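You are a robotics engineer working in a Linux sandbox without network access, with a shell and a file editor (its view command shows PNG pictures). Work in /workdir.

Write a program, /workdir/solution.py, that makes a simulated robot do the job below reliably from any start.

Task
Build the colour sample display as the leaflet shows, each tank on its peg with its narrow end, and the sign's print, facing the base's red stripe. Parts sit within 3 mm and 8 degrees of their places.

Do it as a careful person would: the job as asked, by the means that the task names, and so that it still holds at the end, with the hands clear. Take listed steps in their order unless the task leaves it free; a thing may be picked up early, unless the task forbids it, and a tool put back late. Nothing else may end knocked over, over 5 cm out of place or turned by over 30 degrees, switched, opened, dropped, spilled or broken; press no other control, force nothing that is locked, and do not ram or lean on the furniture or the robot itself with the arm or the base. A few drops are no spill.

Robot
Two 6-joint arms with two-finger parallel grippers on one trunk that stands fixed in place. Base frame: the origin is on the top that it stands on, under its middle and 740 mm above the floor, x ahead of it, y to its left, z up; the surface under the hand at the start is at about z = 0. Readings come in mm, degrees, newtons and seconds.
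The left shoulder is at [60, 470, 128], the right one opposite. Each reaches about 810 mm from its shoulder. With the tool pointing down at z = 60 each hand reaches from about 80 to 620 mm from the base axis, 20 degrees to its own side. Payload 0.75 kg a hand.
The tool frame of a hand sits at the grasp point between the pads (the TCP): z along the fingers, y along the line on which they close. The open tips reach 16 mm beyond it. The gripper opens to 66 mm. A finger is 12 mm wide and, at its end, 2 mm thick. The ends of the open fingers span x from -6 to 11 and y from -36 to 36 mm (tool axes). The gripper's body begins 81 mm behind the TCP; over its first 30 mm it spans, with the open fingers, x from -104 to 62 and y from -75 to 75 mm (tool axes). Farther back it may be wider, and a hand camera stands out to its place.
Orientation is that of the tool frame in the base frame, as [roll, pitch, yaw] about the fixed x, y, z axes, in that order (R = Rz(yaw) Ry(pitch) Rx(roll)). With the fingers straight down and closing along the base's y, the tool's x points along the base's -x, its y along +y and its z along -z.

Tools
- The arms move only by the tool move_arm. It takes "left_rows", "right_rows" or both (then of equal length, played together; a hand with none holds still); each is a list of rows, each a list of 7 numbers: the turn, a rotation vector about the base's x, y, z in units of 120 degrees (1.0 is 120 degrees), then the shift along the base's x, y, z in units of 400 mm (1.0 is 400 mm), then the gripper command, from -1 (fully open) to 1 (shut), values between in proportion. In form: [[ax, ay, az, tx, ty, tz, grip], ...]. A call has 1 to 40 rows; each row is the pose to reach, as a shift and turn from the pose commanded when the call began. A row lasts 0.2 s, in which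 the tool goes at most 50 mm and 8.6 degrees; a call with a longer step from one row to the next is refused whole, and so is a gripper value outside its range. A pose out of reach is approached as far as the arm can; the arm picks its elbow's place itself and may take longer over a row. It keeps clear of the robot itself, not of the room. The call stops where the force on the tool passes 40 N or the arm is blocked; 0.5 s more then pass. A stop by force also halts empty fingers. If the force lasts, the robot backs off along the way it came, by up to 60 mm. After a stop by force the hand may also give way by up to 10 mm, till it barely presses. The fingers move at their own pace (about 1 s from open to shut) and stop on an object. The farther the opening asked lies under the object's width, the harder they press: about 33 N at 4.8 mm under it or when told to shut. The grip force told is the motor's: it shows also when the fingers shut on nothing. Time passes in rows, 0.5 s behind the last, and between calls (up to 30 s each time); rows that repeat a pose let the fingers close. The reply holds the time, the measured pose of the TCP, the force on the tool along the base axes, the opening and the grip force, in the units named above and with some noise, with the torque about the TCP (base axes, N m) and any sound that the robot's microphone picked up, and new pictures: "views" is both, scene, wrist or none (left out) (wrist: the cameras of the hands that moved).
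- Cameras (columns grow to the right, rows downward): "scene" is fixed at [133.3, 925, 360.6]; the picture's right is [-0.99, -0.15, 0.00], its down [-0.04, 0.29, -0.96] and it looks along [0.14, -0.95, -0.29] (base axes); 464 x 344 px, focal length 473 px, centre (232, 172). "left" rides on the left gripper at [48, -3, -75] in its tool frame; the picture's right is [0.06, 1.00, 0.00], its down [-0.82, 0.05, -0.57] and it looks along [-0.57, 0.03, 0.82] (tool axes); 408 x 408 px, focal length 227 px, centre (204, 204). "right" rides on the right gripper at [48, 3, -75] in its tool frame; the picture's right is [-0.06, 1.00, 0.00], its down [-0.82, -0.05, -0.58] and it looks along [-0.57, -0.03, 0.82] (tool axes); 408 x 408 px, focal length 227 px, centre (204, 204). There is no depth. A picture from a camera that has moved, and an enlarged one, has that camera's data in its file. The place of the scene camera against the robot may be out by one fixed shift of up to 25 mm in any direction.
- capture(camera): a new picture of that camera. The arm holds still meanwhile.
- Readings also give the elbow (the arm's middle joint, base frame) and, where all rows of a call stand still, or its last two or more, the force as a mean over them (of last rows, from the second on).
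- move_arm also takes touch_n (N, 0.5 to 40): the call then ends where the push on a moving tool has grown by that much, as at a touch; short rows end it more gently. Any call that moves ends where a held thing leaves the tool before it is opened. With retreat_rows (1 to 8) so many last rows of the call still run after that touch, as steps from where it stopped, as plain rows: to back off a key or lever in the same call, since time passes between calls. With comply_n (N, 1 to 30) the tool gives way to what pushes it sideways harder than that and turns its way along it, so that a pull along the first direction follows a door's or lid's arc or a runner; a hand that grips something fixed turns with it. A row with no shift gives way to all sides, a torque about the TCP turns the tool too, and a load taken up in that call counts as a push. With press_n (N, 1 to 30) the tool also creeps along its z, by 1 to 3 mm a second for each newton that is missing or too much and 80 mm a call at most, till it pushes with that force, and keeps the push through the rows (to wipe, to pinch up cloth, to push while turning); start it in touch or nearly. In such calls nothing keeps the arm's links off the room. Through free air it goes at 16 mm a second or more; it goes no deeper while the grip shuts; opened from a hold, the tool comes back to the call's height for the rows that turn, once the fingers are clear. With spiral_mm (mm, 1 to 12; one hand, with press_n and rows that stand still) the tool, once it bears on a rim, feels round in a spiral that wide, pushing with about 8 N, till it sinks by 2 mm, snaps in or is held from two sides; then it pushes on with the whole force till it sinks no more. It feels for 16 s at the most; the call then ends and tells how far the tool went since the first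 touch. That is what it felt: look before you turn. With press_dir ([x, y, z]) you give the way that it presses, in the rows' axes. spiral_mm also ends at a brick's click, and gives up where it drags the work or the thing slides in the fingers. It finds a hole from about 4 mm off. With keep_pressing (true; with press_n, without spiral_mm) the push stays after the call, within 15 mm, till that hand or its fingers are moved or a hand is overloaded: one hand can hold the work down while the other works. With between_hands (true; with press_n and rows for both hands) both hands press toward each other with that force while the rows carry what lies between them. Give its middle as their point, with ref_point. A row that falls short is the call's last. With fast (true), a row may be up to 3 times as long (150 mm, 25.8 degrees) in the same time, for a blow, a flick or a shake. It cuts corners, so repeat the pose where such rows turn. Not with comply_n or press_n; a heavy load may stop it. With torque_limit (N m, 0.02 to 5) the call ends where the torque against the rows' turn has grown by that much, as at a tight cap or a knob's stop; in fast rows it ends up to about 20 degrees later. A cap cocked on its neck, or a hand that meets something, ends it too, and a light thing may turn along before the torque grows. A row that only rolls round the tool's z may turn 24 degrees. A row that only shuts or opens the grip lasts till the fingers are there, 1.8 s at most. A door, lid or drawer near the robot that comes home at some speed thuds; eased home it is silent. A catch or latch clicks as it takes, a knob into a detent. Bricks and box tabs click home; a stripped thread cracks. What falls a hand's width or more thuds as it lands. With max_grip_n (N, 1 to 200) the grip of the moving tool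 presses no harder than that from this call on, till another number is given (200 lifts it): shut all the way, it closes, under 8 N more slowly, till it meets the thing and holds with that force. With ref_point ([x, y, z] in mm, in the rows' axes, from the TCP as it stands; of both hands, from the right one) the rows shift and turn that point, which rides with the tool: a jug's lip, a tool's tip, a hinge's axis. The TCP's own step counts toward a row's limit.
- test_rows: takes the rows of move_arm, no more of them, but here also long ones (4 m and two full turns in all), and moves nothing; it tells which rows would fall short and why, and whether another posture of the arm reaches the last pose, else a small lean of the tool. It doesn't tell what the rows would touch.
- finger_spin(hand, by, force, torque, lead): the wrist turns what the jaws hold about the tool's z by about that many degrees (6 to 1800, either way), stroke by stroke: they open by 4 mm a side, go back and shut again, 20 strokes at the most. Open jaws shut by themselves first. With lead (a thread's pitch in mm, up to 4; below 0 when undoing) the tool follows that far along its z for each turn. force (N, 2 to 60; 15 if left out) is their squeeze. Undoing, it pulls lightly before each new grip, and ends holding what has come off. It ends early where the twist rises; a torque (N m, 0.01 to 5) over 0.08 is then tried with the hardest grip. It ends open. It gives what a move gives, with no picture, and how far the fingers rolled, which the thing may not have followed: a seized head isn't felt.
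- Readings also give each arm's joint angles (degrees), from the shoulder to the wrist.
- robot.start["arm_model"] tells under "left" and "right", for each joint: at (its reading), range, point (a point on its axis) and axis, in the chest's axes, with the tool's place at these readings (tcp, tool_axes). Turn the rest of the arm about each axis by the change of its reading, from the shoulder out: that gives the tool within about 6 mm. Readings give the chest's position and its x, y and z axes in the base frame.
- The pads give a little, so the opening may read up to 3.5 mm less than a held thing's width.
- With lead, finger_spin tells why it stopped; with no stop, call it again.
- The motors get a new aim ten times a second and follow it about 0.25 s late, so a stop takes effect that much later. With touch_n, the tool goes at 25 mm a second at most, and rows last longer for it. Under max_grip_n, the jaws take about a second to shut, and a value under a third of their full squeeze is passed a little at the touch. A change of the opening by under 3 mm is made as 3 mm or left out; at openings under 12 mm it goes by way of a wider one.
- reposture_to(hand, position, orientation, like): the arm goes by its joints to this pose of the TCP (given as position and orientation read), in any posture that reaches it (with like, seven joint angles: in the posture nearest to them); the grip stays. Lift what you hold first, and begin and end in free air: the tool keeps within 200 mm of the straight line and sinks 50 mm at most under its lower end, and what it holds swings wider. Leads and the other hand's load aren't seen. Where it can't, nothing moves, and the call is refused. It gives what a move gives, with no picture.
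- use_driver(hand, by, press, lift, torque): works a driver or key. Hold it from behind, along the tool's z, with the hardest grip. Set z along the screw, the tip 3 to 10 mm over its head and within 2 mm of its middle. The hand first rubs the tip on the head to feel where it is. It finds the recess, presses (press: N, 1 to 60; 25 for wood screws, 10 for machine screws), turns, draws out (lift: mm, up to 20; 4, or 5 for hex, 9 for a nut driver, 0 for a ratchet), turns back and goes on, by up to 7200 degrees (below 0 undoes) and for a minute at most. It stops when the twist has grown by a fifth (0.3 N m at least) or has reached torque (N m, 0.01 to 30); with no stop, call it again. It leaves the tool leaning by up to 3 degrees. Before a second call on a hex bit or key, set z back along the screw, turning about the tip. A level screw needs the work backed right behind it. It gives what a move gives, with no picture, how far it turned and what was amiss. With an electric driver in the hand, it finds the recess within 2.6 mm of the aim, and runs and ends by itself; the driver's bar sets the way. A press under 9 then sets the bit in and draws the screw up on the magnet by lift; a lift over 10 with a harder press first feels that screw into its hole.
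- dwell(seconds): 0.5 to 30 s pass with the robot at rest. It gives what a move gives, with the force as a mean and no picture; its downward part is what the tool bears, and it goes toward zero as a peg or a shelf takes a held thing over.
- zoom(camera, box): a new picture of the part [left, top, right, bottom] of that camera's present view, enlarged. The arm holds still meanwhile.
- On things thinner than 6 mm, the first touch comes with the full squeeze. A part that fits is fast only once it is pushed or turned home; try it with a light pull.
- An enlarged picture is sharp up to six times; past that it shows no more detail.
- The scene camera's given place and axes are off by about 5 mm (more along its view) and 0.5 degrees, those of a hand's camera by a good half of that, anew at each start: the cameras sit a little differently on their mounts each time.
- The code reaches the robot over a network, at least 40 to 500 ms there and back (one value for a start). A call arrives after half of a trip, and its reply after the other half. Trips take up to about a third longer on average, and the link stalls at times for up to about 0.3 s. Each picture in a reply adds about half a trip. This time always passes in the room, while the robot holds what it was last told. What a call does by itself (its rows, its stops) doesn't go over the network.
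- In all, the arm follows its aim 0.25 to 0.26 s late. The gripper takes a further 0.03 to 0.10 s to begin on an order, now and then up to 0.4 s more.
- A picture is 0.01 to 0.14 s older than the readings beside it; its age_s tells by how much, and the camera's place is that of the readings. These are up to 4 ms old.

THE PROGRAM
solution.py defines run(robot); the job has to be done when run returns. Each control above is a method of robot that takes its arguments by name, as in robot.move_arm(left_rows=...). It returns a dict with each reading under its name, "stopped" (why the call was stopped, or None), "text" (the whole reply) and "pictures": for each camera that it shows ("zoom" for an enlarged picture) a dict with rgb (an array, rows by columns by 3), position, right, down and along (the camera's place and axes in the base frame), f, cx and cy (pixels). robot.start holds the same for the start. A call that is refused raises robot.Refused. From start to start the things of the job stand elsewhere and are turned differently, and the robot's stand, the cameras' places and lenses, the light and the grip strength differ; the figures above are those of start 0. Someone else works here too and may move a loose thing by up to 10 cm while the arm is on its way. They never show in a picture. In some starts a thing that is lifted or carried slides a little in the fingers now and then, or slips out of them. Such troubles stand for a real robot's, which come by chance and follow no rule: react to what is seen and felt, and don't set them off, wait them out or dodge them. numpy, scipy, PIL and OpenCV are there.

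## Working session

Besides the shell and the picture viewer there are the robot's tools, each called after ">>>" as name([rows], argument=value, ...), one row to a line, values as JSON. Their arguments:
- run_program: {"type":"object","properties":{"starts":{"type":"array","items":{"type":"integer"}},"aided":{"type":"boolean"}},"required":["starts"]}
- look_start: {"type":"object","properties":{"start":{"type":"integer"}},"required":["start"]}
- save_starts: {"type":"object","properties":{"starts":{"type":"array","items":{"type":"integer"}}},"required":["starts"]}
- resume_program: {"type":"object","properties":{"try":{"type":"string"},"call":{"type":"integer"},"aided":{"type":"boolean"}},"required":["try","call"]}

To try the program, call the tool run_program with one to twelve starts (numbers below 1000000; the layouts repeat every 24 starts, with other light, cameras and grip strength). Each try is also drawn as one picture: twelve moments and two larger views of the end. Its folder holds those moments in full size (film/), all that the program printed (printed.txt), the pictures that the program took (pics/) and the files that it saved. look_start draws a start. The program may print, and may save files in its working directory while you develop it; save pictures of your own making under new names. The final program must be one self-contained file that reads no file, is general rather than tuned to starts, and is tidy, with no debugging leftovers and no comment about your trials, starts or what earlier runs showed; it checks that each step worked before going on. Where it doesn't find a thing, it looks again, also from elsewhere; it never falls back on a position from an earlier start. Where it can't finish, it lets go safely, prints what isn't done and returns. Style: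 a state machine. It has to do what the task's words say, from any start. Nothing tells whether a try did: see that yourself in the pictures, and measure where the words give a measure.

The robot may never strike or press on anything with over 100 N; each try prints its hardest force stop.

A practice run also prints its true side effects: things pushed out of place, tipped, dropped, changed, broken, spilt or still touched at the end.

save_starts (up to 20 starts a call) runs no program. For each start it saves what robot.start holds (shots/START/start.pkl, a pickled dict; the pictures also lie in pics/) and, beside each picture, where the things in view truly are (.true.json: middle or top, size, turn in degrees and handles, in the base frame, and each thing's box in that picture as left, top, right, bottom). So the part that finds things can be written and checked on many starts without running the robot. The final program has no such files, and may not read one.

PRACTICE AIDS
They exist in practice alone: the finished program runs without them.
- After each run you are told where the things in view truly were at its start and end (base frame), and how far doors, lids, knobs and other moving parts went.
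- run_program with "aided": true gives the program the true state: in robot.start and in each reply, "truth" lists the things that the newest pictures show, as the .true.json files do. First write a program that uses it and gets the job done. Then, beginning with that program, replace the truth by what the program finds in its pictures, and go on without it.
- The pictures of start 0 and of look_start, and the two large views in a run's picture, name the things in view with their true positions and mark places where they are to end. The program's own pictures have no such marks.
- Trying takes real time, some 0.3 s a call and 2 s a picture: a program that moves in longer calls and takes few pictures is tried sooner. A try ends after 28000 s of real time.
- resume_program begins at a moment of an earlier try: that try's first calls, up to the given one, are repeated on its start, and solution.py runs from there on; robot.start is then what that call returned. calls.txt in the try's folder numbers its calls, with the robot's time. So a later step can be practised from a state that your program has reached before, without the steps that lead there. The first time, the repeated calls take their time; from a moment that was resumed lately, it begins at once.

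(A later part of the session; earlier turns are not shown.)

```bash
cd /workdir && ls . src dev tmp runs && wc -l src/*.py dev/*.py && cat src/a_geom.py src/b_shapes.py
```

```text
.:
dev
pics
runs
shots
solution.py
src
start0
tmp

dev:
build.py
g2.py
g_base.py
g_panel.py
g_shelf.py
g_tank.py
k0.py
lib.py
log.py
rec.py
t1.py
t2.py
t3.py
t4.py
t5.py
t6.py
t7.py
v0.py
x1.py
x2.py
x3.py

runs:
002_start1
004_start0
005_start0
006_start0
006_start24
007_start0
008_start0
009_start0
010_start0
010_start1
010_start2
010_start3
010_start4
010_start5

src:
a_geom.py
b_shapes.py
c_fit.py
d_arm.py

tmp:
Tpanel.npy
Tshelf.npy
all.py
cal6_0.pkl
cal6_24.pkl
chk.py
kin.py
lay.py
m.png
m1.png
m2.png
mont.py
q.py
sheet.py
sheet_left0.png
sheet_left1.png
sheet_right0.png
sheet_right1.png
sheet_scene0.png
sheet_scene1.png
src_old
  107 src/a_geom.py
  197 src/b_shapes.py
  222 src/c_fit.py
  250 src/d_arm.py
    5 dev/build.py
   11 dev/g2.py
   19 dev/g_base.py
   28 dev/g_panel.py
   24 dev/g_shelf.py
   54 dev/g_tank.py
   50 dev/k0.py
   18 dev/lib.py
   22 dev/log.py
   17 dev/rec.py
   22 dev/t1.py
   18 dev/t2.py
   16 dev/t3.py
   10 dev/t4.py
   31 dev/t5.py
   20 dev/t6.py
   17 dev/t7.py
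   96 dev/v0.py
   62 dev/x1.py
   41 dev/x2.py
   38 dev/x3.py
 1395 total
"""Builds the colour sample display with two soft arms and their hand cameras.

The arms first calibrate themselves on the base. Every part is then found by its colour, measured by fitting its
outline, picked, measured again against its seat, crept into place and checked. Builder holds the state machine.
"""
import itertools

import cv2
import numpy as np
from scipy.optimize import least_squares, linear_sum_assignment
from scipy.spatial import ConvexHull
from scipy.spatial.transform import Rotation

cv2.setNumThreads(1)

# ----------------------------------------------------------------------------------------------
# Rigid motions. A pose is a 4x4 matrix, lengths are in mm, angles in degrees.
# ----------------------------------------------------------------------------------------------
X, Y, Z = np.eye(3)
RAD = np.pi / 180


def turn_about(axis, angle):
    angle = np.asarray(angle) * RAD
    i, j = (axis + 1) % 3, (axis + 2) % 3
    R = np.zeros(angle.shape + (3, 3))
    R[..., axis, axis] = 1
    R[..., i, i] = R[..., j, j] = np.cos(angle)
    R[..., j, i] = np.sin(angle)
    R[..., i, j] = -R[..., j, i]
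    return R


def rx(angle):
    return turn_about(0, angle)


def ry(angle):
    return turn_about(1, angle)


def rz(angle):
    return turn_about(2, angle)


def pose(p=(0, 0, 0), R=np.eye(3)):
    T = np.zeros(np.broadcast_shapes(np.shape(p)[:-1], R.shape[:-2]) + (4, 4))
    T[..., :3, :3], T[..., :3, 3], T[..., 3, 3] = R, p, 1
    return T


def inv(T):
    return np.linalg.inv(T)


def apply(T, points):
    shift = T[:3, 3] if T.ndim == 2 else T[:, None, :3, 3]
    return np.asarray(points, float) @ np.swapaxes(T[..., :3, :3], -1, -2) + shift


def nudge(T, x):
    """T turned by x[:3] about its own origin and shifted by x[3:], both in the outer axes."""
    return pose(T[:3, 3] + x[3:], Rotation.from_rotvec(x[:3], degrees=True).as_matrix() @ T[:3, :3])


def difference(A, B):
    """The x for which nudge(B, x) is A."""
    turn = Rotation.from_matrix(A[:3, :3] @ B[:3, :3].T).as_rotvec(degrees=True)
    return np.concatenate([turn, A[:3, 3] - B[:3, 3]])


def raised(T, height):
    return pose(np.multiply.outer(height, Z)) @ T


def norm(v):
    return float(np.linalg.norm(v))


def unit(v):
    return v / (np.linalg.norm(v, axis=-1, keepdims=True) + 1e-12)


def yaw_of(T):
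    return np.degrees(np.arctan2(T[1, 0] - T[0, 1], T[0, 0] + T[1, 1]))


def tilt_of(T):
    return np.degrees(np.arccos(np.clip(T[2, 2], -1, 1)))


def play(T, turn, shift, frame=None):
    """Spread of the pose T: rows of turns and shifts about the axes and origin of frame (else the outer axes)."""
    frame = pose(T[:3, 3]) if frame is None else frame
    axes = frame[:3, :3].T
    turns = axes * np.broadcast_to(turn, 3)[:, None]
    shifts = axes * np.broadcast_to(shift, 3)[:, None]
    return np.block([[turns, np.cross(turns * RAD, T[:3, 3] - frame[:3, 3])], [np.zeros((3, 3)), shifts]])


def grid(*axes):
    return np.array(list(itertools.product(*axes)), float)


def upright(yaw, lean=0.0, roll=0.0):
    """Tool axes with the fingers down and the camera looking towards yaw; lean tips the fingers that way."""
    return rz(yaw) @ ry(-lean) @ rx(roll) @ np.diag([-1.0, 1, -1])


# ----------------------------------------------------------------------------------------------
# The shapes of the things. All parts stand square to the base when built: the stripe is at -y.
# ----------------------------------------------------------------------------------------------
def ring(corners):
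    corners = np.asarray(corners, float)
    return list(zip(corners, np.roll(corners, -1, 0)))


def rectangle(x, y, z, half_x, half_y):
    return np.array([(x + i * half_x, y + j * half_y, z) for i, j in ((-1, -1), (1, -1), (1, 1), (-1, 1))], float)


def rounded(z, half_x, half_y, radius):
    """The straight pieces of a rectangle with rounded corners."""
    return ([((radius - half_x, s * half_y, z), (half_x - radius, s * half_y, z)) for s in (-1, 1)]
            + [((s * half_x, radius - half_y, z), (s * half_x, half_y - radius, z)) for s in (-1, 1)])


def prism(near, far):
    return ring(near) + ring(far) + list(zip(near, far))


def stud(x, y, z, half_y, height):
    """Edges and corners of a tab or peg with a chamfered end."""
    foot, neck = rectangle(x, y, z, 3, half_y), rectangle(x, y, z + height - 2 * np.sign(height), 3, half_y)
    end = rectangle(x, y, z + height, 1.6, half_y - 1.4)
    return ring(end) + ring(neck) + list(zip(foot, neck)), np.vstack([foot, neck, end])


class Shape:
    """Straight edges to look for, and convex solids (given by their corners) that hide and block."""

    def __init__(self, edges, solids):
        self.edges, self.solids = np.array(edges, float).reshape(-1, 2, 3), solids
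        self.corners = np.vstack(solids)
        self.box = grid(*zip(self.corners.min(0), self.corners.max(0)))
        self.middle = self.box.mean(0)
        hulls = [ConvexHull(solid) for solid in solids]
        faces = [np.unique(hull.equations.round(4), axis=0) for hull in hulls]
        self.planes = np.array([face[np.arange(max(map(len, faces))) % len(face)] for face in faces])
        skin = np.vstack([np.linspace(a, b, int(norm(b - a) / 9) + 2) for hull in hulls
                          for triangle in hull.points[hull.simplices] for a, b in ring(triangle)])
        skin = np.vstack([self.corners, skin])
        self.skin = skin[np.unique(np.floor(skin / 6), axis=0, return_index=True)[1]]
        runs = self.edges[:, 1] - self.edges[:, 0]
        pieces = np.clip(np.linalg.norm(runs, axis=1) * 3, 6, 500).astype(int)
        self.owner = np.repeat(np.arange(len(runs)), pieces)
        self.first = np.cumsum(pieces) - pieces
        share = (np.arange(pieces.sum()) - self.first[self.owner] + 0.5) / pieces[self.owner]
        self.points = self.edges[self.owner, 0] + share[:, None] * runs[self.owner]
        self.steps = (runs / pieces[:, None])[self.owner]

    def edge_points(self, view, T, spacing):
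        """Points along the edges, about spacing pixels apart and off the corners, with their tangents."""
        lengths = np.linalg.norm(view.project(apply(T, self.points + self.steps / 2))
                                 - view.project(apply(T, self.points - self.steps / 2)), axis=1)
        lengths = np.clip(lengths, 1e-6, 50)
        run = np.cumsum(lengths)
        run -= (run - lengths)[self.first][self.owner]
        total = np.add.reduceat(lengths, self.first)[self.owner]
        centred = (run - total / 2) / spacing
        keep = np.floor(centred) > np.floor(centred - lengths / spacing)
        keep &= abs(run - lengths / 2 - total / 2) < total / 2 - 2.5
        return self.points[keep], unit(self.steps[keep])

    def distances(self, points):
        """No more than the distance of each point from the shape; negative inside."""
        heights = points @ self.planes[:, :, :3].reshape(-1, 3).T + self.planes[:, :, 3].ravel()
        return heights.reshape((len(points),) + self.planes.shape[:2]).max(2).min(1)


class Tank(Shape):
    """A smooth egg with a flat bottom: its edges are its silhouette and the rim of the filler cap."""

    def __init__(self):
        angle = (np.arange(64) + 0.5) * np.pi / 32
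        c, s = np.cos(angle), np.sin(angle)
        wide = c > 0
        x = 14.75 * np.sign(s) * abs(s) ** np.where(wide, 0.8, 0.93)
        y = np.where(wide, 17.5, -34.5) * abs(c) ** np.where(wide, 0.8, 1.25)
        rings = [np.c_[0.96 * x, 0.977 * (8.5 + y), 0 * x]]
        for rise in (0, 0.25, 0.45, 0.65, 0.85, 1.05, 1.25, 1.42):
            k = np.cos(rise)
            rings.append(np.c_[x * k ** 0.64, 11.3 - 2.8 * k + y * k ** np.where(wide, 0.74, 0.63),
                               np.full(64, 6.65 + 19.6 * np.sin(rise))])
        self.surface = np.vstack(rings)
        self.cap = np.c_[4.15 * c, 9.8 + 4.15 * s, np.full(64, 27)][::2]
        super().__init__([], [np.array(rings)[[0, 2, 5, 7]][:, [0, 7, 16, 25, 31, 38, 47, 56]].reshape(-1, 3)])

    def edge_points(self, view, T, spacing):
        points, tangents = [], []
        facing = unit(view.eye - T[:3, 3]) @ T[:3, 2] > 0.4
        for cloud in [self.surface] + [self.cap] * bool(facing):
            uv = np.clip(view.project(apply(T, cloud)), -2000, 2000)
            a = cv2.convexHull(uv.astype(np.float32), returnPoints=False)[:, 0]
            b = np.roll(a, -1)
            lengths = np.linalg.norm(uv[b] - uv[a], axis=1) + 1e-9
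            ends = np.cumsum(lengths)
            marks = np.arange(0, ends[-1], spacing)
            i = np.searchsorted(ends, marks)
            points.append(cloud[b[i]] + ((ends[i] - marks) / lengths[i])[:, None] * (cloud[a[i]] - cloud[b[i]]))
            tangents.append(unit(cloud[b[i]] - cloud[a[i]]))
        return np.vstack(points), np.vstack(tangents)


def joined(bodies):
    """One shape from several (shape, pose)."""
    return Shape(np.vstack([apply(T, shape.edges) for shape, T in bodies]),
                 [apply(T, solid) for shape, T in bodies for solid in shape.solids])


def base_shape(open_slots):
    edges = rounded(0, 140, 88, 6) + rounded(-20, 140, 88, 6) + ring(rectangle(0, -78.6, 0.5, 128.7, 5.7))
    for x in open_slots:
        edges += ring(rectangle(x, 8, 0, 3.6, 40.6))
    return Shape(edges, [grid((-140, 140), (-88, 88), (-20, 0))])


def panel_shape():
    profile = np.array([(0, 39, 0), (0, 73, 0), (0, 73, 104), (0, 64, 104), (0, 63.1, 102.5), (0, 63.1, 76),
                        (0, 58.9, 76), (0, 58.9, 102.5), (0, 58, 104), (0, 49, 104), (0, 49, 68), (0, -13, 68),
                        (0, -13, 30), (0, -73, 30), (0, -73, 0), (0, -41, 0)])
    edges = [(a + x * X, b + x * X) for a, b in zip(profile, profile[1:]) for x in (-3, 3)]
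    edges += [(corner - 3 * X, corner + 3 * X) for corner in profile]
    solids = [grid((-3, 3), ys, (0, top)) for ys, top in
              (((-73, 73), 30), ((-13, 73), 68), ((49, 73), 76), ((49, 58.9), 104), ((63.1, 73), 104))]
    for tab in ((-45, 30, 9, 8), (19, 68, 9, 8), (-1, 0, 40, -13)):
        more, solid = stud(0, *tab)
        edges, solids = edges + more, solids + [solid]
    return Shape(edges, solids)


def shelf_shape():
    edges, solids = rounded(0, 127, 28, 3) + rounded(-6, 127, 28, 3), [grid((-127, 127), (-28, 28), (-6, 0))]
    for x in (-114, 114):
        edges += ring(rectangle(x, 0, 0, 3.6, 9.6))
    for x in PEGS:
        more, solid = stud(x, 0, 0, 8, 8.4)
        edges, solids = edges + more + ring(solid[:4]), solids + [solid]
    return Shape(edges, solids)


def sign_shape():
    bar = [(-105, -1.7, 29.6), (105, -1.7, 29.6), (105, -1.7, 34), (-105, -1.7, 34)]
    return Shape(prism(rectangle(0, 0, 0, 125, 1.5), rectangle(0, 0, 72, 125, 1.5)) + ring(bar),
                 [grid((-125, 125), (-1.5, 1.5), (0, 72))])


def leaflet_shape():
    sheet = np.array([(-210, 0, 3), (210, 0, 3), (210, 183, 264), (-210, 183, 264)])
    return Shape(ring(sheet), [np.vstack([sheet, sheet + (0, 3, -2), rectangle(0, 190, 0, 210, 3)])])


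def solid_shape(*solids):
    return Shape([], list(solids))


PEGS, SLOTS = (-81, -27, 27, 81), (-114, 114)
BASE, PANEL, SHELF, SIGN, TANK = base_shape(SLOTS), panel_shape(), shelf_shape(), sign_shape(), Tank()
LEAFLET = leaflet_shape()
RACK = Shape(ring(rectangle(0, 0, 0, 62, 137)), [grid((-62, 62), (-137, 137), (-18, 0))])
BASE_TOP, RACK_TOP = 20.0, 18.0
IN_RACK = pose((0, 9, 0)), pose((-45, 9, 0)), pose((45, 0, -14), rz(90))
TABLE = np.array([(-20, -640), (760, 520)])
FIXTURES = solid_shape(grid((-150, 55), (-55, 55), (0, 800)), grid((-100, 900), (560, 1200), (0, 90)),
                       grid((500, 900), (540, 1200), (0, 350)), grid((790, 900), (-1200, 1200), (0, 800)))

# The hand, in tool axes. A finger's y counts from its gripping face.
PAD, TIP = np.array([4.0, 0, 11]), 15.5
FINGER = np.array([(x, y, z) for z, xs, ys in ((TIP, (-1.5, 9.5), (0, 2)), (0, (-7.5, 12.5), (0, 8)),
                                               (-20, (-16, 17.5), (1.5, 18)), (-40, (-23, 25), (3, 26)),
                                               (-55, (-28, 30.5), (4, 28.5)), (-75, (-21, 21), (4, 28.5)))
                   for x in xs for y in ys])
HAND_BOXES = (((-20, 20), (-78, 78), (-107, -75)), ((20, 60), (-12, 12), (-92, -71)),
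              ((-118, -36), (-25, 25), (-145, -95)), ((-38, 32), (-32, 32), (-235, -107)))
FOREARM_BOX, UPPER_ARM_BOX = ((-35, 35), (-38, 38), (0, 300)), ((-30, 85), (-45, 45), (-128, 330))


def fingers_at(opening, corners=FINGER):
    return [(corners + opening / 2 * Y) * (1, side, 1) for side in (-1, 1)]


def packed(box):
    """Spheres (x, y, z, radius) that fill a box."""
    radius = 0.6 * min(high - low for low, high in box)
    axes = [np.linspace(low + 0.7 * radius, high - 0.7 * radius, int((high - low) / radius - 0.4) + 1)
            if high - low > 2 * radius else [(low + high) / 2] for low, high in box]
    return grid(*axes, [radius])


FINGER_SKIN = np.vstack([np.linspace(FINGER[k], FINGER[k + 4], 4, endpoint=False) for k in range(20)])
HAND_SPHERES = np.vstack([packed(box) for box in HAND_BOXES])
HAND_BODY = solid_shape(*(grid(*box) for box in HAND_BOXES))
ONE_FINGER = solid_shape(FINGER)
LINKS = [(solid_shape(grid(*box)), packed(box)) for box in (UPPER_ARM_BOX, FOREARM_BOX)]
```

```bash
cd /workdir && cat src/c_fit.py
```

```text
# ----------------------------------------------------------------------------------------------
# Pictures, and fitting a known shape to their edges
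# ----------------------------------------------------------------------------------------------
BINS = 8


def sample(image, uv):
    uv = uv.astype(np.float32)
    return cv2.remap(image, uv[..., 0], uv[..., 1], cv2.INTER_CUBIC, borderMode=cv2.BORDER_REPLICATE)


class View:
    """A picture with its camera's pose T; blind marks what the covers (solids of the robot) hide."""

    def __init__(self, picture, T, covers=()):
        self.rgb, self.T, self.f = picture['rgb'], T, picture['f']
        self.centre = np.array([picture['cx'], picture['cy']]) - 0.5
        self.size = np.array(self.rgb.shape[1::-1])
        self.image = cv2.GaussianBlur(16 * np.sqrt(self.rgb.astype(np.float32) + 6), (0, 0), 0.8)
        self.blind = cv2.dilate(self.mask(covers), np.ones((5, 5), np.uint8))
        gx, gy = (cv2.Sobel(self.image, cv2.CV_32F, *d) / 8 for d in ((1, 0), (0, 1)))
        strongest = (gx ** 2 + gy ** 2).argmax(2)[..., None]
        self.gx, self.gy = (np.take_along_axis(g, strongest, 2)[..., 0] for g in (gx, gy))
        self.noise = max(0.35, float(np.percentile(np.hypot(self.gx, self.gy), 35)))
        self.distances = None

    @property
    def eye(self):
        return self.T[:3, 3]

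    def project(self, points):
        local = (np.asarray(points, float) - self.eye) @ self.T[:3, :3]
        return local[..., :2] / np.maximum(local[..., 2:], 1e-2) * self.f + self.centre

    def mask(self, solids):
        """The pixels that these convex solids, given by their corners, take up."""
        mask = np.zeros(self.rgb.shape[:2], np.uint8)
        for corners in solids:
            depth = (corners - self.eye) @ self.T[:3, 2] - 4
            front, behind = corners[depth > 0], corners[depth <= 0]
            if len(front):
                share = depth[depth > 0, None] / (depth[depth > 0, None] - depth[depth <= 0])
                cuts = front[:, None] + share[..., None] * (behind - front[:, None])
                uv = np.clip(self.project(np.vstack([front, cuts.reshape(-1, 3)])), -30000, 30000)
                cv2.fillConvexPoly(mask, cv2.convexHull(np.round(uv).astype(np.int32)), 1)
        return mask

    def jacobian(self, points, origin):
        """How the pixels of points move when their body is nudged about origin: (n, 2, 6)."""
        local = (points - self.eye) @ self.T[:3, :3]
        axes, depth = self.T[:3, :3].T, local[:, 2, None, None]
        shift = self.f / depth * (axes[:2] - local[:, :2, None] / depth * axes[2])
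        return np.concatenate([np.cross((points - origin)[:, None], shift) * RAD, shift], 2)

    def rays(self, uv):
        xy = (np.asarray(uv, float) - self.centre) / self.f
        return np.concatenate([xy, np.ones(xy.shape[:-1] + (1,))], -1) @ self.T[:3, :3].T

    def on_plane(self, uv, height):
        rays = self.rays(uv)
        return self.eye + rays * ((height - self.eye[2]) / np.minimum(rays[..., 2:], -1e-3))

    def sees(self, points, margin=4):
        uv = self.project(points)
        inside = ((uv >= margin) & (uv <= self.size - 1 - margin)).all(-1)
        u, v = np.moveaxis(np.where(inside[..., None], uv, 0).round().astype(int), -1, 0)
        return inside & (self.blind[v, u] == 0) & ((points - self.eye) @ self.T[:3, 2] > 10)

    def edge_distances(self):
        """Per direction of its normal, the distance to the nearest edge: (weak/strong, BINS, rows, cols)."""
        if self.distances is None:
            direction = np.arctan2(self.gy, self.gx) / np.pi * BINS
            gx, gy = (self.gx * 64).astype(np.int16), (self.gy * 64).astype(np.int16)
            self.distances = np.empty((2, BINS) + self.blind.shape, np.uint8)
            for level, limit in enumerate((1.0 + 2 * self.noise, 4.5 + 2 * self.noise)):
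                edges = (cv2.Canny(gx, gy, 48 * limit, 64 * limit, L2gradient=True) > 0) & (self.blind == 0)
                for k in range(BINS):
                    mine = edges & (abs((direction - k + BINS / 2) % BINS - BINS / 2) < 0.9)
                    distance = cv2.distanceTransform((~mine).astype(np.uint8), cv2.DIST_L2, 5)
                    self.distances[level, k] = np.minimum(distance * 4, 255)
        return self.distances

    def edges_across(self, uv, normals, reach):
        """Along each normal: where the likeliest edge within reach lies, and how clear it is (0..1)."""
        steps = np.arange(-reach - 1, reach + 1.01, 0.5)
        along = normals[:, None] * steps[:, None] + uv[:, None]
        side = normals[:, None, ::-1] * [-2, 2]
        profile = sum(sample(self.image, along + k * side) for k in (-1, 0, 1)) / 3
        slope = np.linalg.norm(profile[:, 2:] - profile[:, :-2], axis=2)
        middle, steps = slope[:, 1:-1], steps[2:-2]
        peaks = (middle >= slope[:, 2:]) & (middle > slope[:, :-2])
        best = (peaks * np.sqrt(middle) * np.exp(-(steps / (0.75 * reach)) ** 2)).argmax(1)
        rows = np.arange(len(uv))
        a, b, c = (slope[rows, best + k] for k in range(3))
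        offset = steps[best] + np.clip(0.25 * (a - c) / (a - 2 * b + c - 1e-9), -0.25, 0.25)
        floor = 0.8 + 2 * self.noise
        return offset, peaks[rows, best] * np.clip((b - floor) / (1.5 * floor), 0, 1)


def unhidden(points, eye, bodies):
    """Which points can be seen from eye past the solids of the bodies, given as (shape, pose)."""
    clear = np.ones(len(points), bool)
    for shape, T in bodies:
        back = inv(T)
        local, origin = apply(back, points), apply(back, eye)
        ways = unit(local - origin)
        aside = np.linalg.norm(np.cross(ways, shape.middle - origin), axis=1)
        close = np.flatnonzero(clear & (aside < norm(shape.box[0] - shape.middle)))
        local = local[close]
        near = local @ shape.planes[:, :, :3].reshape(-1, 3).T + shape.planes[:, :, 3].ravel() + 0.1
        near = near.reshape((len(local),) + shape.planes.shape[:2])
        far = shape.planes[:, :, :3] @ origin + shape.planes[:, :, 3] + 0.1
        crossing = near / (near - far + 1e-12)
        enter = np.where(near > far, crossing, 0).max(2, initial=0)
        leave = np.where(near < far, crossing, 1).min(2, initial=1)
        clear[close] = ~(enter < leave).any(1)
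    return clear


def outline(view, shape, T, others, spacing):
    """The shape's edge points that the view should show, in the shape's frame, with their normals there."""
    points, tangents = shape.edge_points(view, T, spacing)
    world = apply(T, points)
    keep = np.flatnonzero(view.sees(world))
    keep = keep[unhidden(world[keep], view.eye, [(shape, T), *others])]
    along = view.project(world[keep] + 0.01 * tangents[keep] @ T[:3, :3].T) - view.project(world[keep])
    return points[keep], unit(along[:, ::-1] * [-1, 1])


class Fit:
    """A fitted pose T, its covariance, and the share of the expected edge points that were found."""

    def __init__(self, T, covariance, found, expected):
        self.T, self.covariance, self.found, self.expected = T, covariance, found, expected
        self.quality = found / (expected + 4)
        self.score = 2 * found - expected


def refine(views, shape, T, prior, spread, others=(), reaches=(5, 3, 2, 2), spacing=4):
    """Gauss-Newton on the edges next to the outline, tied loosely to the prior pose."""
    information = np.linalg.inv(spread.T @ spread + 1e-6 * np.eye(6))
    hessian, found, expected = information, 0.0, 0
    for reach in reaches:
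        rows, offsets, weights = [np.zeros((0, 6))], [np.zeros(0)], [np.zeros(0)]
        for view in views:
            points, normals = outline(view, shape, T, others, spacing)
            if len(points):
                world = apply(T, points)
                offset, weight = view.edges_across(view.project(world), normals, reach)
                rows.append(np.einsum('ni,nij->nj', normals, view.jacobian(world, T[:3, 3])))
                offsets.append(offset)
                weights.append(weight)
        J, offset, weight = map(np.concatenate, (rows, offsets, weights))
        away, step = difference(T, prior), np.zeros(6)
        for scale in np.geomspace(reach, reach / 4, 5):
            robust = weight / (1 + ((offset - J @ step) / scale) ** 2) ** 2
            hessian = (J.T * robust) @ J + information
            step = np.linalg.solve(hessian, J.T @ (robust * offset) - information @ away)
        T = nudge(T, step)
        found, expected = float((np.sqrt(weight) * np.exp(-((offset - J @ step) / 1.3) ** 4)).sum()), len(J)
    return Fit(T, np.linalg.inv(hessian), found, expected)


def search(views, shape, T, spread, others, rng):
    """A few well-separated poses within the spread at which the outline meets edges of its direction."""
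    probes = []
    for view in views:
        points, normals = outline(view, shape, T, others, 4)
        pick = rng.permutation(len(points))[:300 // len(views)]
        if len(pick):
            world = apply(T, points[pick])
            direction = np.round(np.arctan2(normals[pick, 1], normals[pick, 0]) / np.pi * BINS).astype(int) % BINS
            probes.append((view, view.project(world), view.jacobian(world, T[:3, 3]) @ spread.T, direction))
    if not probes:
        return [T]
    motion = np.concatenate([probe[2] for probe in probes]).reshape(-1, len(spread))
    metric = motion.T @ motion / len(motion) * 2
    gains, modes = np.linalg.eigh(metric)
    gains = np.sqrt(np.maximum(gains, 1e-9))

    def score(z, blur):
        closeness = np.exp(-0.5 * (np.arange(256) / 4 / blur) ** 2).astype(np.float32)
        total = 0
        for view, uv, J, direction in probes:
            moved = (z @ J.reshape(-1, len(spread)).T).reshape(len(z), -1, 2) + uv + 0.5
            u, v = (np.clip(moved[..., k], 0, view.size[k] - 1).astype(int) for k in range(2))
            total = total + closeness[view.edge_distances()[:, direction, v, u]].sum((0, 2))
        return total / len(motion) - 0.006 * (z ** 2).sum(1)

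    def leaders(z, blur, count):
        z, chosen = z[np.argsort(-score(z, blur))], []
        while len(z) and len(chosen) < count:
            chosen.append(z[0])
            gap = z - z[0]
            z = z[((gap @ metric) * gap).sum(1) > (1.2 * blur) ** 2]
        return np.array(chosen)

    blur = np.clip(gains[-1] / 2.5, 1.5, 12)
    z = leaders(np.vstack([np.zeros(len(spread)), 1.2 * rng.standard_normal((1500, len(spread)))]), blur, 12)
    for blur in np.geomspace(blur, 1.2, 6):
        jitter = rng.standard_normal((len(z), 70, len(spread))) * np.minimum(0.55 * blur / gains, 0.5)
        z = leaders(np.vstack([z, (z[:, None] + jitter @ modes.T).reshape(-1, len(spread))]), blur, 10)
    values = score(z, blur)
    return [nudge(T, x) for x in z[values > values[0] - 0.12][:4] @ spread]


def locate(views, shape, T, spread, others=(), enough=0.8):
    """The best fit of the shape within the spread round T."""
    def merit(fit):
        away = difference(fit.T, T)
        return fit.quality - 0.002 * away @ np.linalg.solve(spread.T @ spread + 1e-4 * np.eye(6), away)

    best = refine(views, shape, T, T, spread, others)
    rng = np.random.default_rng(0)
    for centre, width in ((T, 1.0), (None, 0.5)):
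        if best.quality >= enough:
            break
        for start in search(views, shape, best.T if centre is None else centre, spread * width, others, rng):
            best = max(best, refine(views, shape, start, T, spread, others, (4, 2, 2)), key=merit)
    return best
```

```bash
cd /workdir && cat src/d_arm.py
```

```text
# ----------------------------------------------------------------------------------------------
# The arms: kinematics, calibration, and moving soft joints precisely
# ----------------------------------------------------------------------------------------------
UPPER_ARM, FOREARM, HAND = np.array([59.55, 0, 300]), 300.0, 199.8
LOW, HIGH = np.array([-60, -42, 21, -100, 14, -171]), np.array([115, 72, 164, 100, 122, 171])
PARKED = np.array([0.0, -25, 110, 0, 95, 0])
SAG = np.array([0, 0.16, 0.10, 0.6, 0.2, 0.1])
TRAIL = np.array([0.31, 0.6, 0.45, 0.15, 0.16, 0.4])
FRICTION = np.array([0.25, 0.42, 0.35, 0.06, 0.1, 0.2])
ERROR_SPREAD = np.r_[[0.4] * 3, [2.5] * 3, [1.5] * 6, 0.12, 0.25, 0.5, 0.5]
MAX_OPENING = 66.0
ROW_SHIFT, ROW_TURN, MAX_ROWS = 38.0, 8.0, 40


class Stopped(Exception):
    """A motion ended early or could not be made."""


def camera_pose(picture):
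    u, _, vt = np.linalg.svd(np.array([picture['right'], picture['down'], picture['along']], float).T)
    return pose(picture['position'], u @ vt)


def line(A, B, step=12.0):
    """Poses from A (left out) to B along a straight line."""
    x = difference(B, A)
    count = int(max(norm(x[3:]) / step, norm(x[:3]) / 5)) + 1
    return np.array([nudge(A, x * (k + 1) / count) for k in range(count)])


class Arm:
    """One arm. Joint vectors q are as the motors read them; poses are true ones, after calibration."""

    def __init__(self, robot, name):
        self.robot, self.name = robot, name
        self.side = 1 if name == 'right' else -1
        self.shoulder = np.array(robot.start['arm_model'][name]['point'][1]) + robot.start['chest position']
        self.errors = np.zeros(len(ERROR_SPREAD))
        self.read(robot.start)
        picture = robot.start['pictures'][name]
        self.nominal_mount = inv(self.forward(self.q)) @ camera_pose(picture)
        self.f, self.pixels = picture['f'], picture['rgb'].shape[0]
        self.aim, self.grip = self.resting_aim(self.q), -1.0
        self.other = self.part = self.grasp = None

    # Kinematics. These take one pose or joint vector, or an array of them.
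    def frames(self, q):
        """The frames of the upper arm, the forearm and the tool."""
        q = np.asarray(q).T
        upper = pose(self.shoulder, rz(self.side * q[0]) @ ry(q[1]))
        fore = upper @ pose(UPPER_ARM, ry(q[2]))
        wrist = fore @ pose(FOREARM * Z, rz(self.side * q[3]) @ ry(q[4]) @ rz(self.side * q[5]))
        return upper, fore, wrist @ pose(HAND * Z)

    def forward(self, q):
        return self.frames(q)[2]

    def inverse(self, T):
        x, y, z = (T[..., :3, 3] - HAND * T[..., :3, 2] - self.shoulder).T
        upper, bend = norm(UPPER_ARM), np.arctan2(UPPER_ARM[0], UPPER_ARM[2])
        cosine = (x ** 2 + y ** 2 + z ** 2 - upper ** 2 - FOREARM ** 2) / (2 * upper * FOREARM)
        elbow, waist = np.arccos(np.clip(cosine, -1, 1)), np.arctan2(y, x)
        lift = np.arctan2(np.hypot(x, y), z) - np.arctan2(FOREARM * np.sin(elbow), upper + FOREARM * np.cos(elbow))
        M = ry(-(lift + elbow) / RAD) @ rz(-waist / RAD) @ T[..., :3, :3]
        return np.degrees([self.side * waist, lift - bend, elbow + bend,
                           self.side * np.arctan2(M[..., 1, 2], M[..., 0, 2]), np.arccos(np.clip(M[..., 2, 2], -1, 1)),
                           self.side * np.arctan2(M[..., 2, 1], -M[..., 2, 0])]).T

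    def loads(self, q):
        """Roughly the torque of the arm's own weight on each joint, in N m."""
        upper, fore, tool = self.frames(q)
        elbow, wrist = fore[..., :3, 3], tool[..., :3, 3] - HAND * tool[..., :3, 2]
        outward = np.cross(upper[..., :3, 1], Z)
        twist = 0.9 * np.cross(Z, tool[..., :3, :3] @ [-10, 0, 100])
        about_elbow = (1.35 * (wrist - elbow) * outward + twist * upper[..., :3, 1]).sum(-1)
        about_shoulder = about_elbow + 2.28 * ((elbow - self.shoulder) * outward).sum(-1)
        axes = self.side * fore[..., :3, 2], unit(np.cross(fore[..., :3, 2], tool[..., :3, 2]))
        return 9.81e-3 * np.array([0 * about_elbow, about_shoulder, about_elbow,
                                   *((twist * axis).sum(-1) for axis in axes), 0 * about_elbow]).T

    def resting_aim(self, q):
        return q - SAG * self.loads(q)

    def true_joints(self, q, errors=None):
        """The errors are the camera's mount (6), the joints' offsets (6) and how four of them flex under load."""
        errors = self.errors if errors is None else errors
        return q + errors[6:12] + np.r_[0, errors[12:], 0] * (self.loads(q) - [0, 8, 4, 0, 0, 0])

    def tool_at(self, q):
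        return self.forward(self.true_joints(q))

    def camera_at(self, q, errors=None):
        errors = self.errors if errors is None else errors
        return self.forward(self.true_joints(q, errors)) @ nudge(self.nominal_mount, errors[:6])

    def joints_for(self, T):
        q = self.inverse(T)
        return 2 * q - self.true_joints(q)

    def room(self, T):
        """How many degrees the tightest joint has to spare at this pose; negative if out of reach."""
        q = self.inverse(T) - self.errors[6:12]
        return np.minimum(q - LOW, HIGH - q).min(-1)

    @property
    def tool(self):
        return self.tool_at(self.q)

    @property
    def mount(self):
        return nudge(self.nominal_mount, self.errors[:6])

    # The room that the arm takes up
    def bodies(self, q=None, opening=None):
        """Its links as (shape, pose), the fingers first."""
        *links, tool = self.frames(self.true_joints(self.q if q is None else q))
        return hand_bodies(tool, self.opening if opening is None else opening) + [
            (shape, T) for (shape, _), T in zip(LINKS, links)]

    def spheres(self, qs, opening, load=None):
        """For each joint vector, spheres (x, y, z, radius) over the arm and the points that its hand carries."""
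        *links, tool = self.frames(self.true_joints(qs))
        sets = [(tool, hand_spheres(opening, load)), (links[1], LINKS[1][1]), (links[0], LINKS[0][1][LINK_TOP])]
        return np.concatenate([placed(T, spheres) for T, spheres in sets], 1)

    # Moving
    def read(self, reply):
        R = Rotation.from_euler('xyz', reply[self.name + '_orientation'], degrees=True).as_matrix()
        self.q = self.inverse(pose(reply[self.name + '_position'], R))
        self.opening = reply[self.name + '_opening']

    def send(self, aims, **options):
        """One call through these joint aims."""
        start = self.forward(self.aim)
        steps = [difference(T, start) / ([120] * 3 + [400] * 3) for T in self.forward(aims)]
        rows = [[*map(float, step), self.grip] for step in steps]
        try:
            reply = self.robot.move_arm(**{self.name + '_rows': rows}, **options)
        except self.robot.Refused as refusal:
            raise Stopped(str(refusal))
        self.aim = aims[-1]
        trouble = reply['stopped'] or next((reply[key] for key in reply if 'out of reach' in key), None)
        for arm in (self, self.other):
            arm.read(reply)
            if trouble:
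                arm.aim = arm.resting_aim(arm.q)
        if trouble:
            raise Stopped(trouble)

    def rows_through(self, aims, speed):
        """Aims along the same way, one row apart at this speed, easing in and out."""
        fine = np.vstack([np.linspace(a, b, int(abs(b - a).max() / 4) + 1, endpoint=False)
                          for a, b in zip(aims, aims[1:])] + [aims[-1:]])
        poses = self.forward(fine)
        steps = np.array([difference(B, A) for A, B in zip(poses, poses[1:])])
        cost = np.maximum(np.linalg.norm(steps[:, :3], axis=1) / ROW_TURN,
                          np.linalg.norm(steps[:, 3:], axis=1) / (ROW_SHIFT * speed))
        run = np.r_[0, np.cumsum(cost + 1e-6)]
        ends = np.cumsum(np.r_[0.5, np.ones(int(run[-1] + 0.15)), 0.35])
        return np.array([np.interp(ends / ends[-1] * run[-1], run, joint) for joint in fine.T]).T

    def follow(self, targets, speed=1.0):
        """Moves through joint targets in free air, allowing for sag and friction."""
        way = np.vstack([self.q, targets])
        heading = np.clip(np.diff(way, axis=0) / 0.3, -1, 1)
        rows = self.rows_through(np.vstack([self.aim, self.resting_aim(way[1:]) + TRAIL * heading]), speed)
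        for first in range(0, len(rows), MAX_ROWS):
            self.send(rows[first:first + MAX_ROWS])
        rest = self.resting_aim(self.q)
        sliding = (abs(heading[-1]) == 1) & (abs(self.q - way[0]) > 1)
        self.aim = np.where(sliding, (self.aim + rest + TRAIL * heading[-1]) / 2, self.aim)
        self.aim = np.clip(self.aim, rest - 1.3 * TRAIL, rest + 1.3 * TRAIL)

    def go(self, T, speed=1.0):
        """Moves the tool along a straight line."""
        way = line(self.tool, T)
        if self.room(way).min() < -3:
            raise Stopped('out of reach')
        self.follow(self.joints_for(way), speed)

    def creep(self, T, keys, touching=False):
        """One small step that brings the key points (tool axes) to where T has them, sparing joints a reversal."""
        def measure(P):
            points = apply(P, keys) * (1, 1, 0.5) / np.sqrt(len(keys))
            return np.r_[points.ravel(), 0.8 / RAD * P[:3, :3].ravel()]

        here = self.true_joints(self.q)
        now = measure(self.forward(here))
        J = np.array([(measure(P) - now) / 0.01 for P in self.forward(here + 0.01 * np.eye(6))]).T
        slack, free = self.aim - self.resting_aim(self.q), np.ones(6, bool)
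        for _ in range(3):
            step = np.linalg.solve(J.T @ J * np.outer(free, free) + 0.1 * np.eye(6), free * (J.T @ (measure(T) - now)))
            free &= (step * slack >= 0) | (abs(step) * np.linalg.norm(J, axis=0) > 0.4)
        step = step * free * min(1, 5 / (abs(step).max() + 1e-9))
        step += np.sign(step) * np.maximum(FRICTION - slack * np.sign(step), 0)
        self.send(self.rows_through(np.array([self.aim, self.aim + step]), 0.25))
        if not touching:
            rest = self.resting_aim(self.q)
            self.aim = np.clip(self.aim, rest - 1.5 * FRICTION, rest + 1.5 * FRICTION)

    def relax(self):
        """Takes the push off whatever the hand bears on."""
        rest = self.resting_aim(self.q)
        self.send(self.rows_through(np.array([self.aim, np.clip(self.aim, rest - FRICTION, rest + FRICTION)]), 0.25))

    def set_opening(self, opening):
        grip = float(np.clip(1 - 2 * opening / MAX_OPENING, -1, 1))
        if grip != self.grip:
            self.grip = grip
            self.send(self.aim[None])


LINK_TOP = LINKS[0][1][:, 2] > 60


def hand_bodies(tool, opening):
    mirror = np.diag([1.0, -1, 1])
    return [(ONE_FINGER, tool @ pose(side * opening / 2 * Y, R)) for side, R in ((-1, mirror), (1, np.eye(3)))] + [
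        (HAND_BODY, tool)]


def hand_spheres(opening, load=None):
    points = np.vstack(fingers_at(opening, FINGER_SKIN) + ([] if load is None else [load]))
    return np.vstack([HAND_SPHERES, np.c_[points, np.zeros(len(points))]])


def placed(poses, spheres):
    radii = np.broadcast_to(spheres[:, 3:], (len(poses), len(spheres), 1))
    return np.concatenate([apply(poses, spheres[:, :3]), radii], 2)


def gaps(spheres, bodies, most=30.0):
    """For each set of spheres, the least distance to the bodies, up to most."""
    flat = spheres.reshape(-1, 4)
    least = np.full(len(flat), most)
    low, high = (flat[:, :3] + side * (flat[:, 3:] + most) for side in (-1, 1))
    low, high = np.ascontiguousarray(low.T), np.ascontiguousarray(high.T)
    for shape, T in bodies:
        box = apply(T, shape.box)
        near = np.flatnonzero(((low < box.max(0)[:, None]) & (high > box.min(0)[:, None])).all(0))
        if len(near):
            distances = shape.distances(apply(inv(T), flat[near, :3])) - flat[near, 3]
            least[near] = np.minimum(least[near], distances)
    return least.reshape(spheres.shape[:2]).min(1)


def heights(spheres):
    return (spheres[..., 2] - spheres[..., 3]).min(1)
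```

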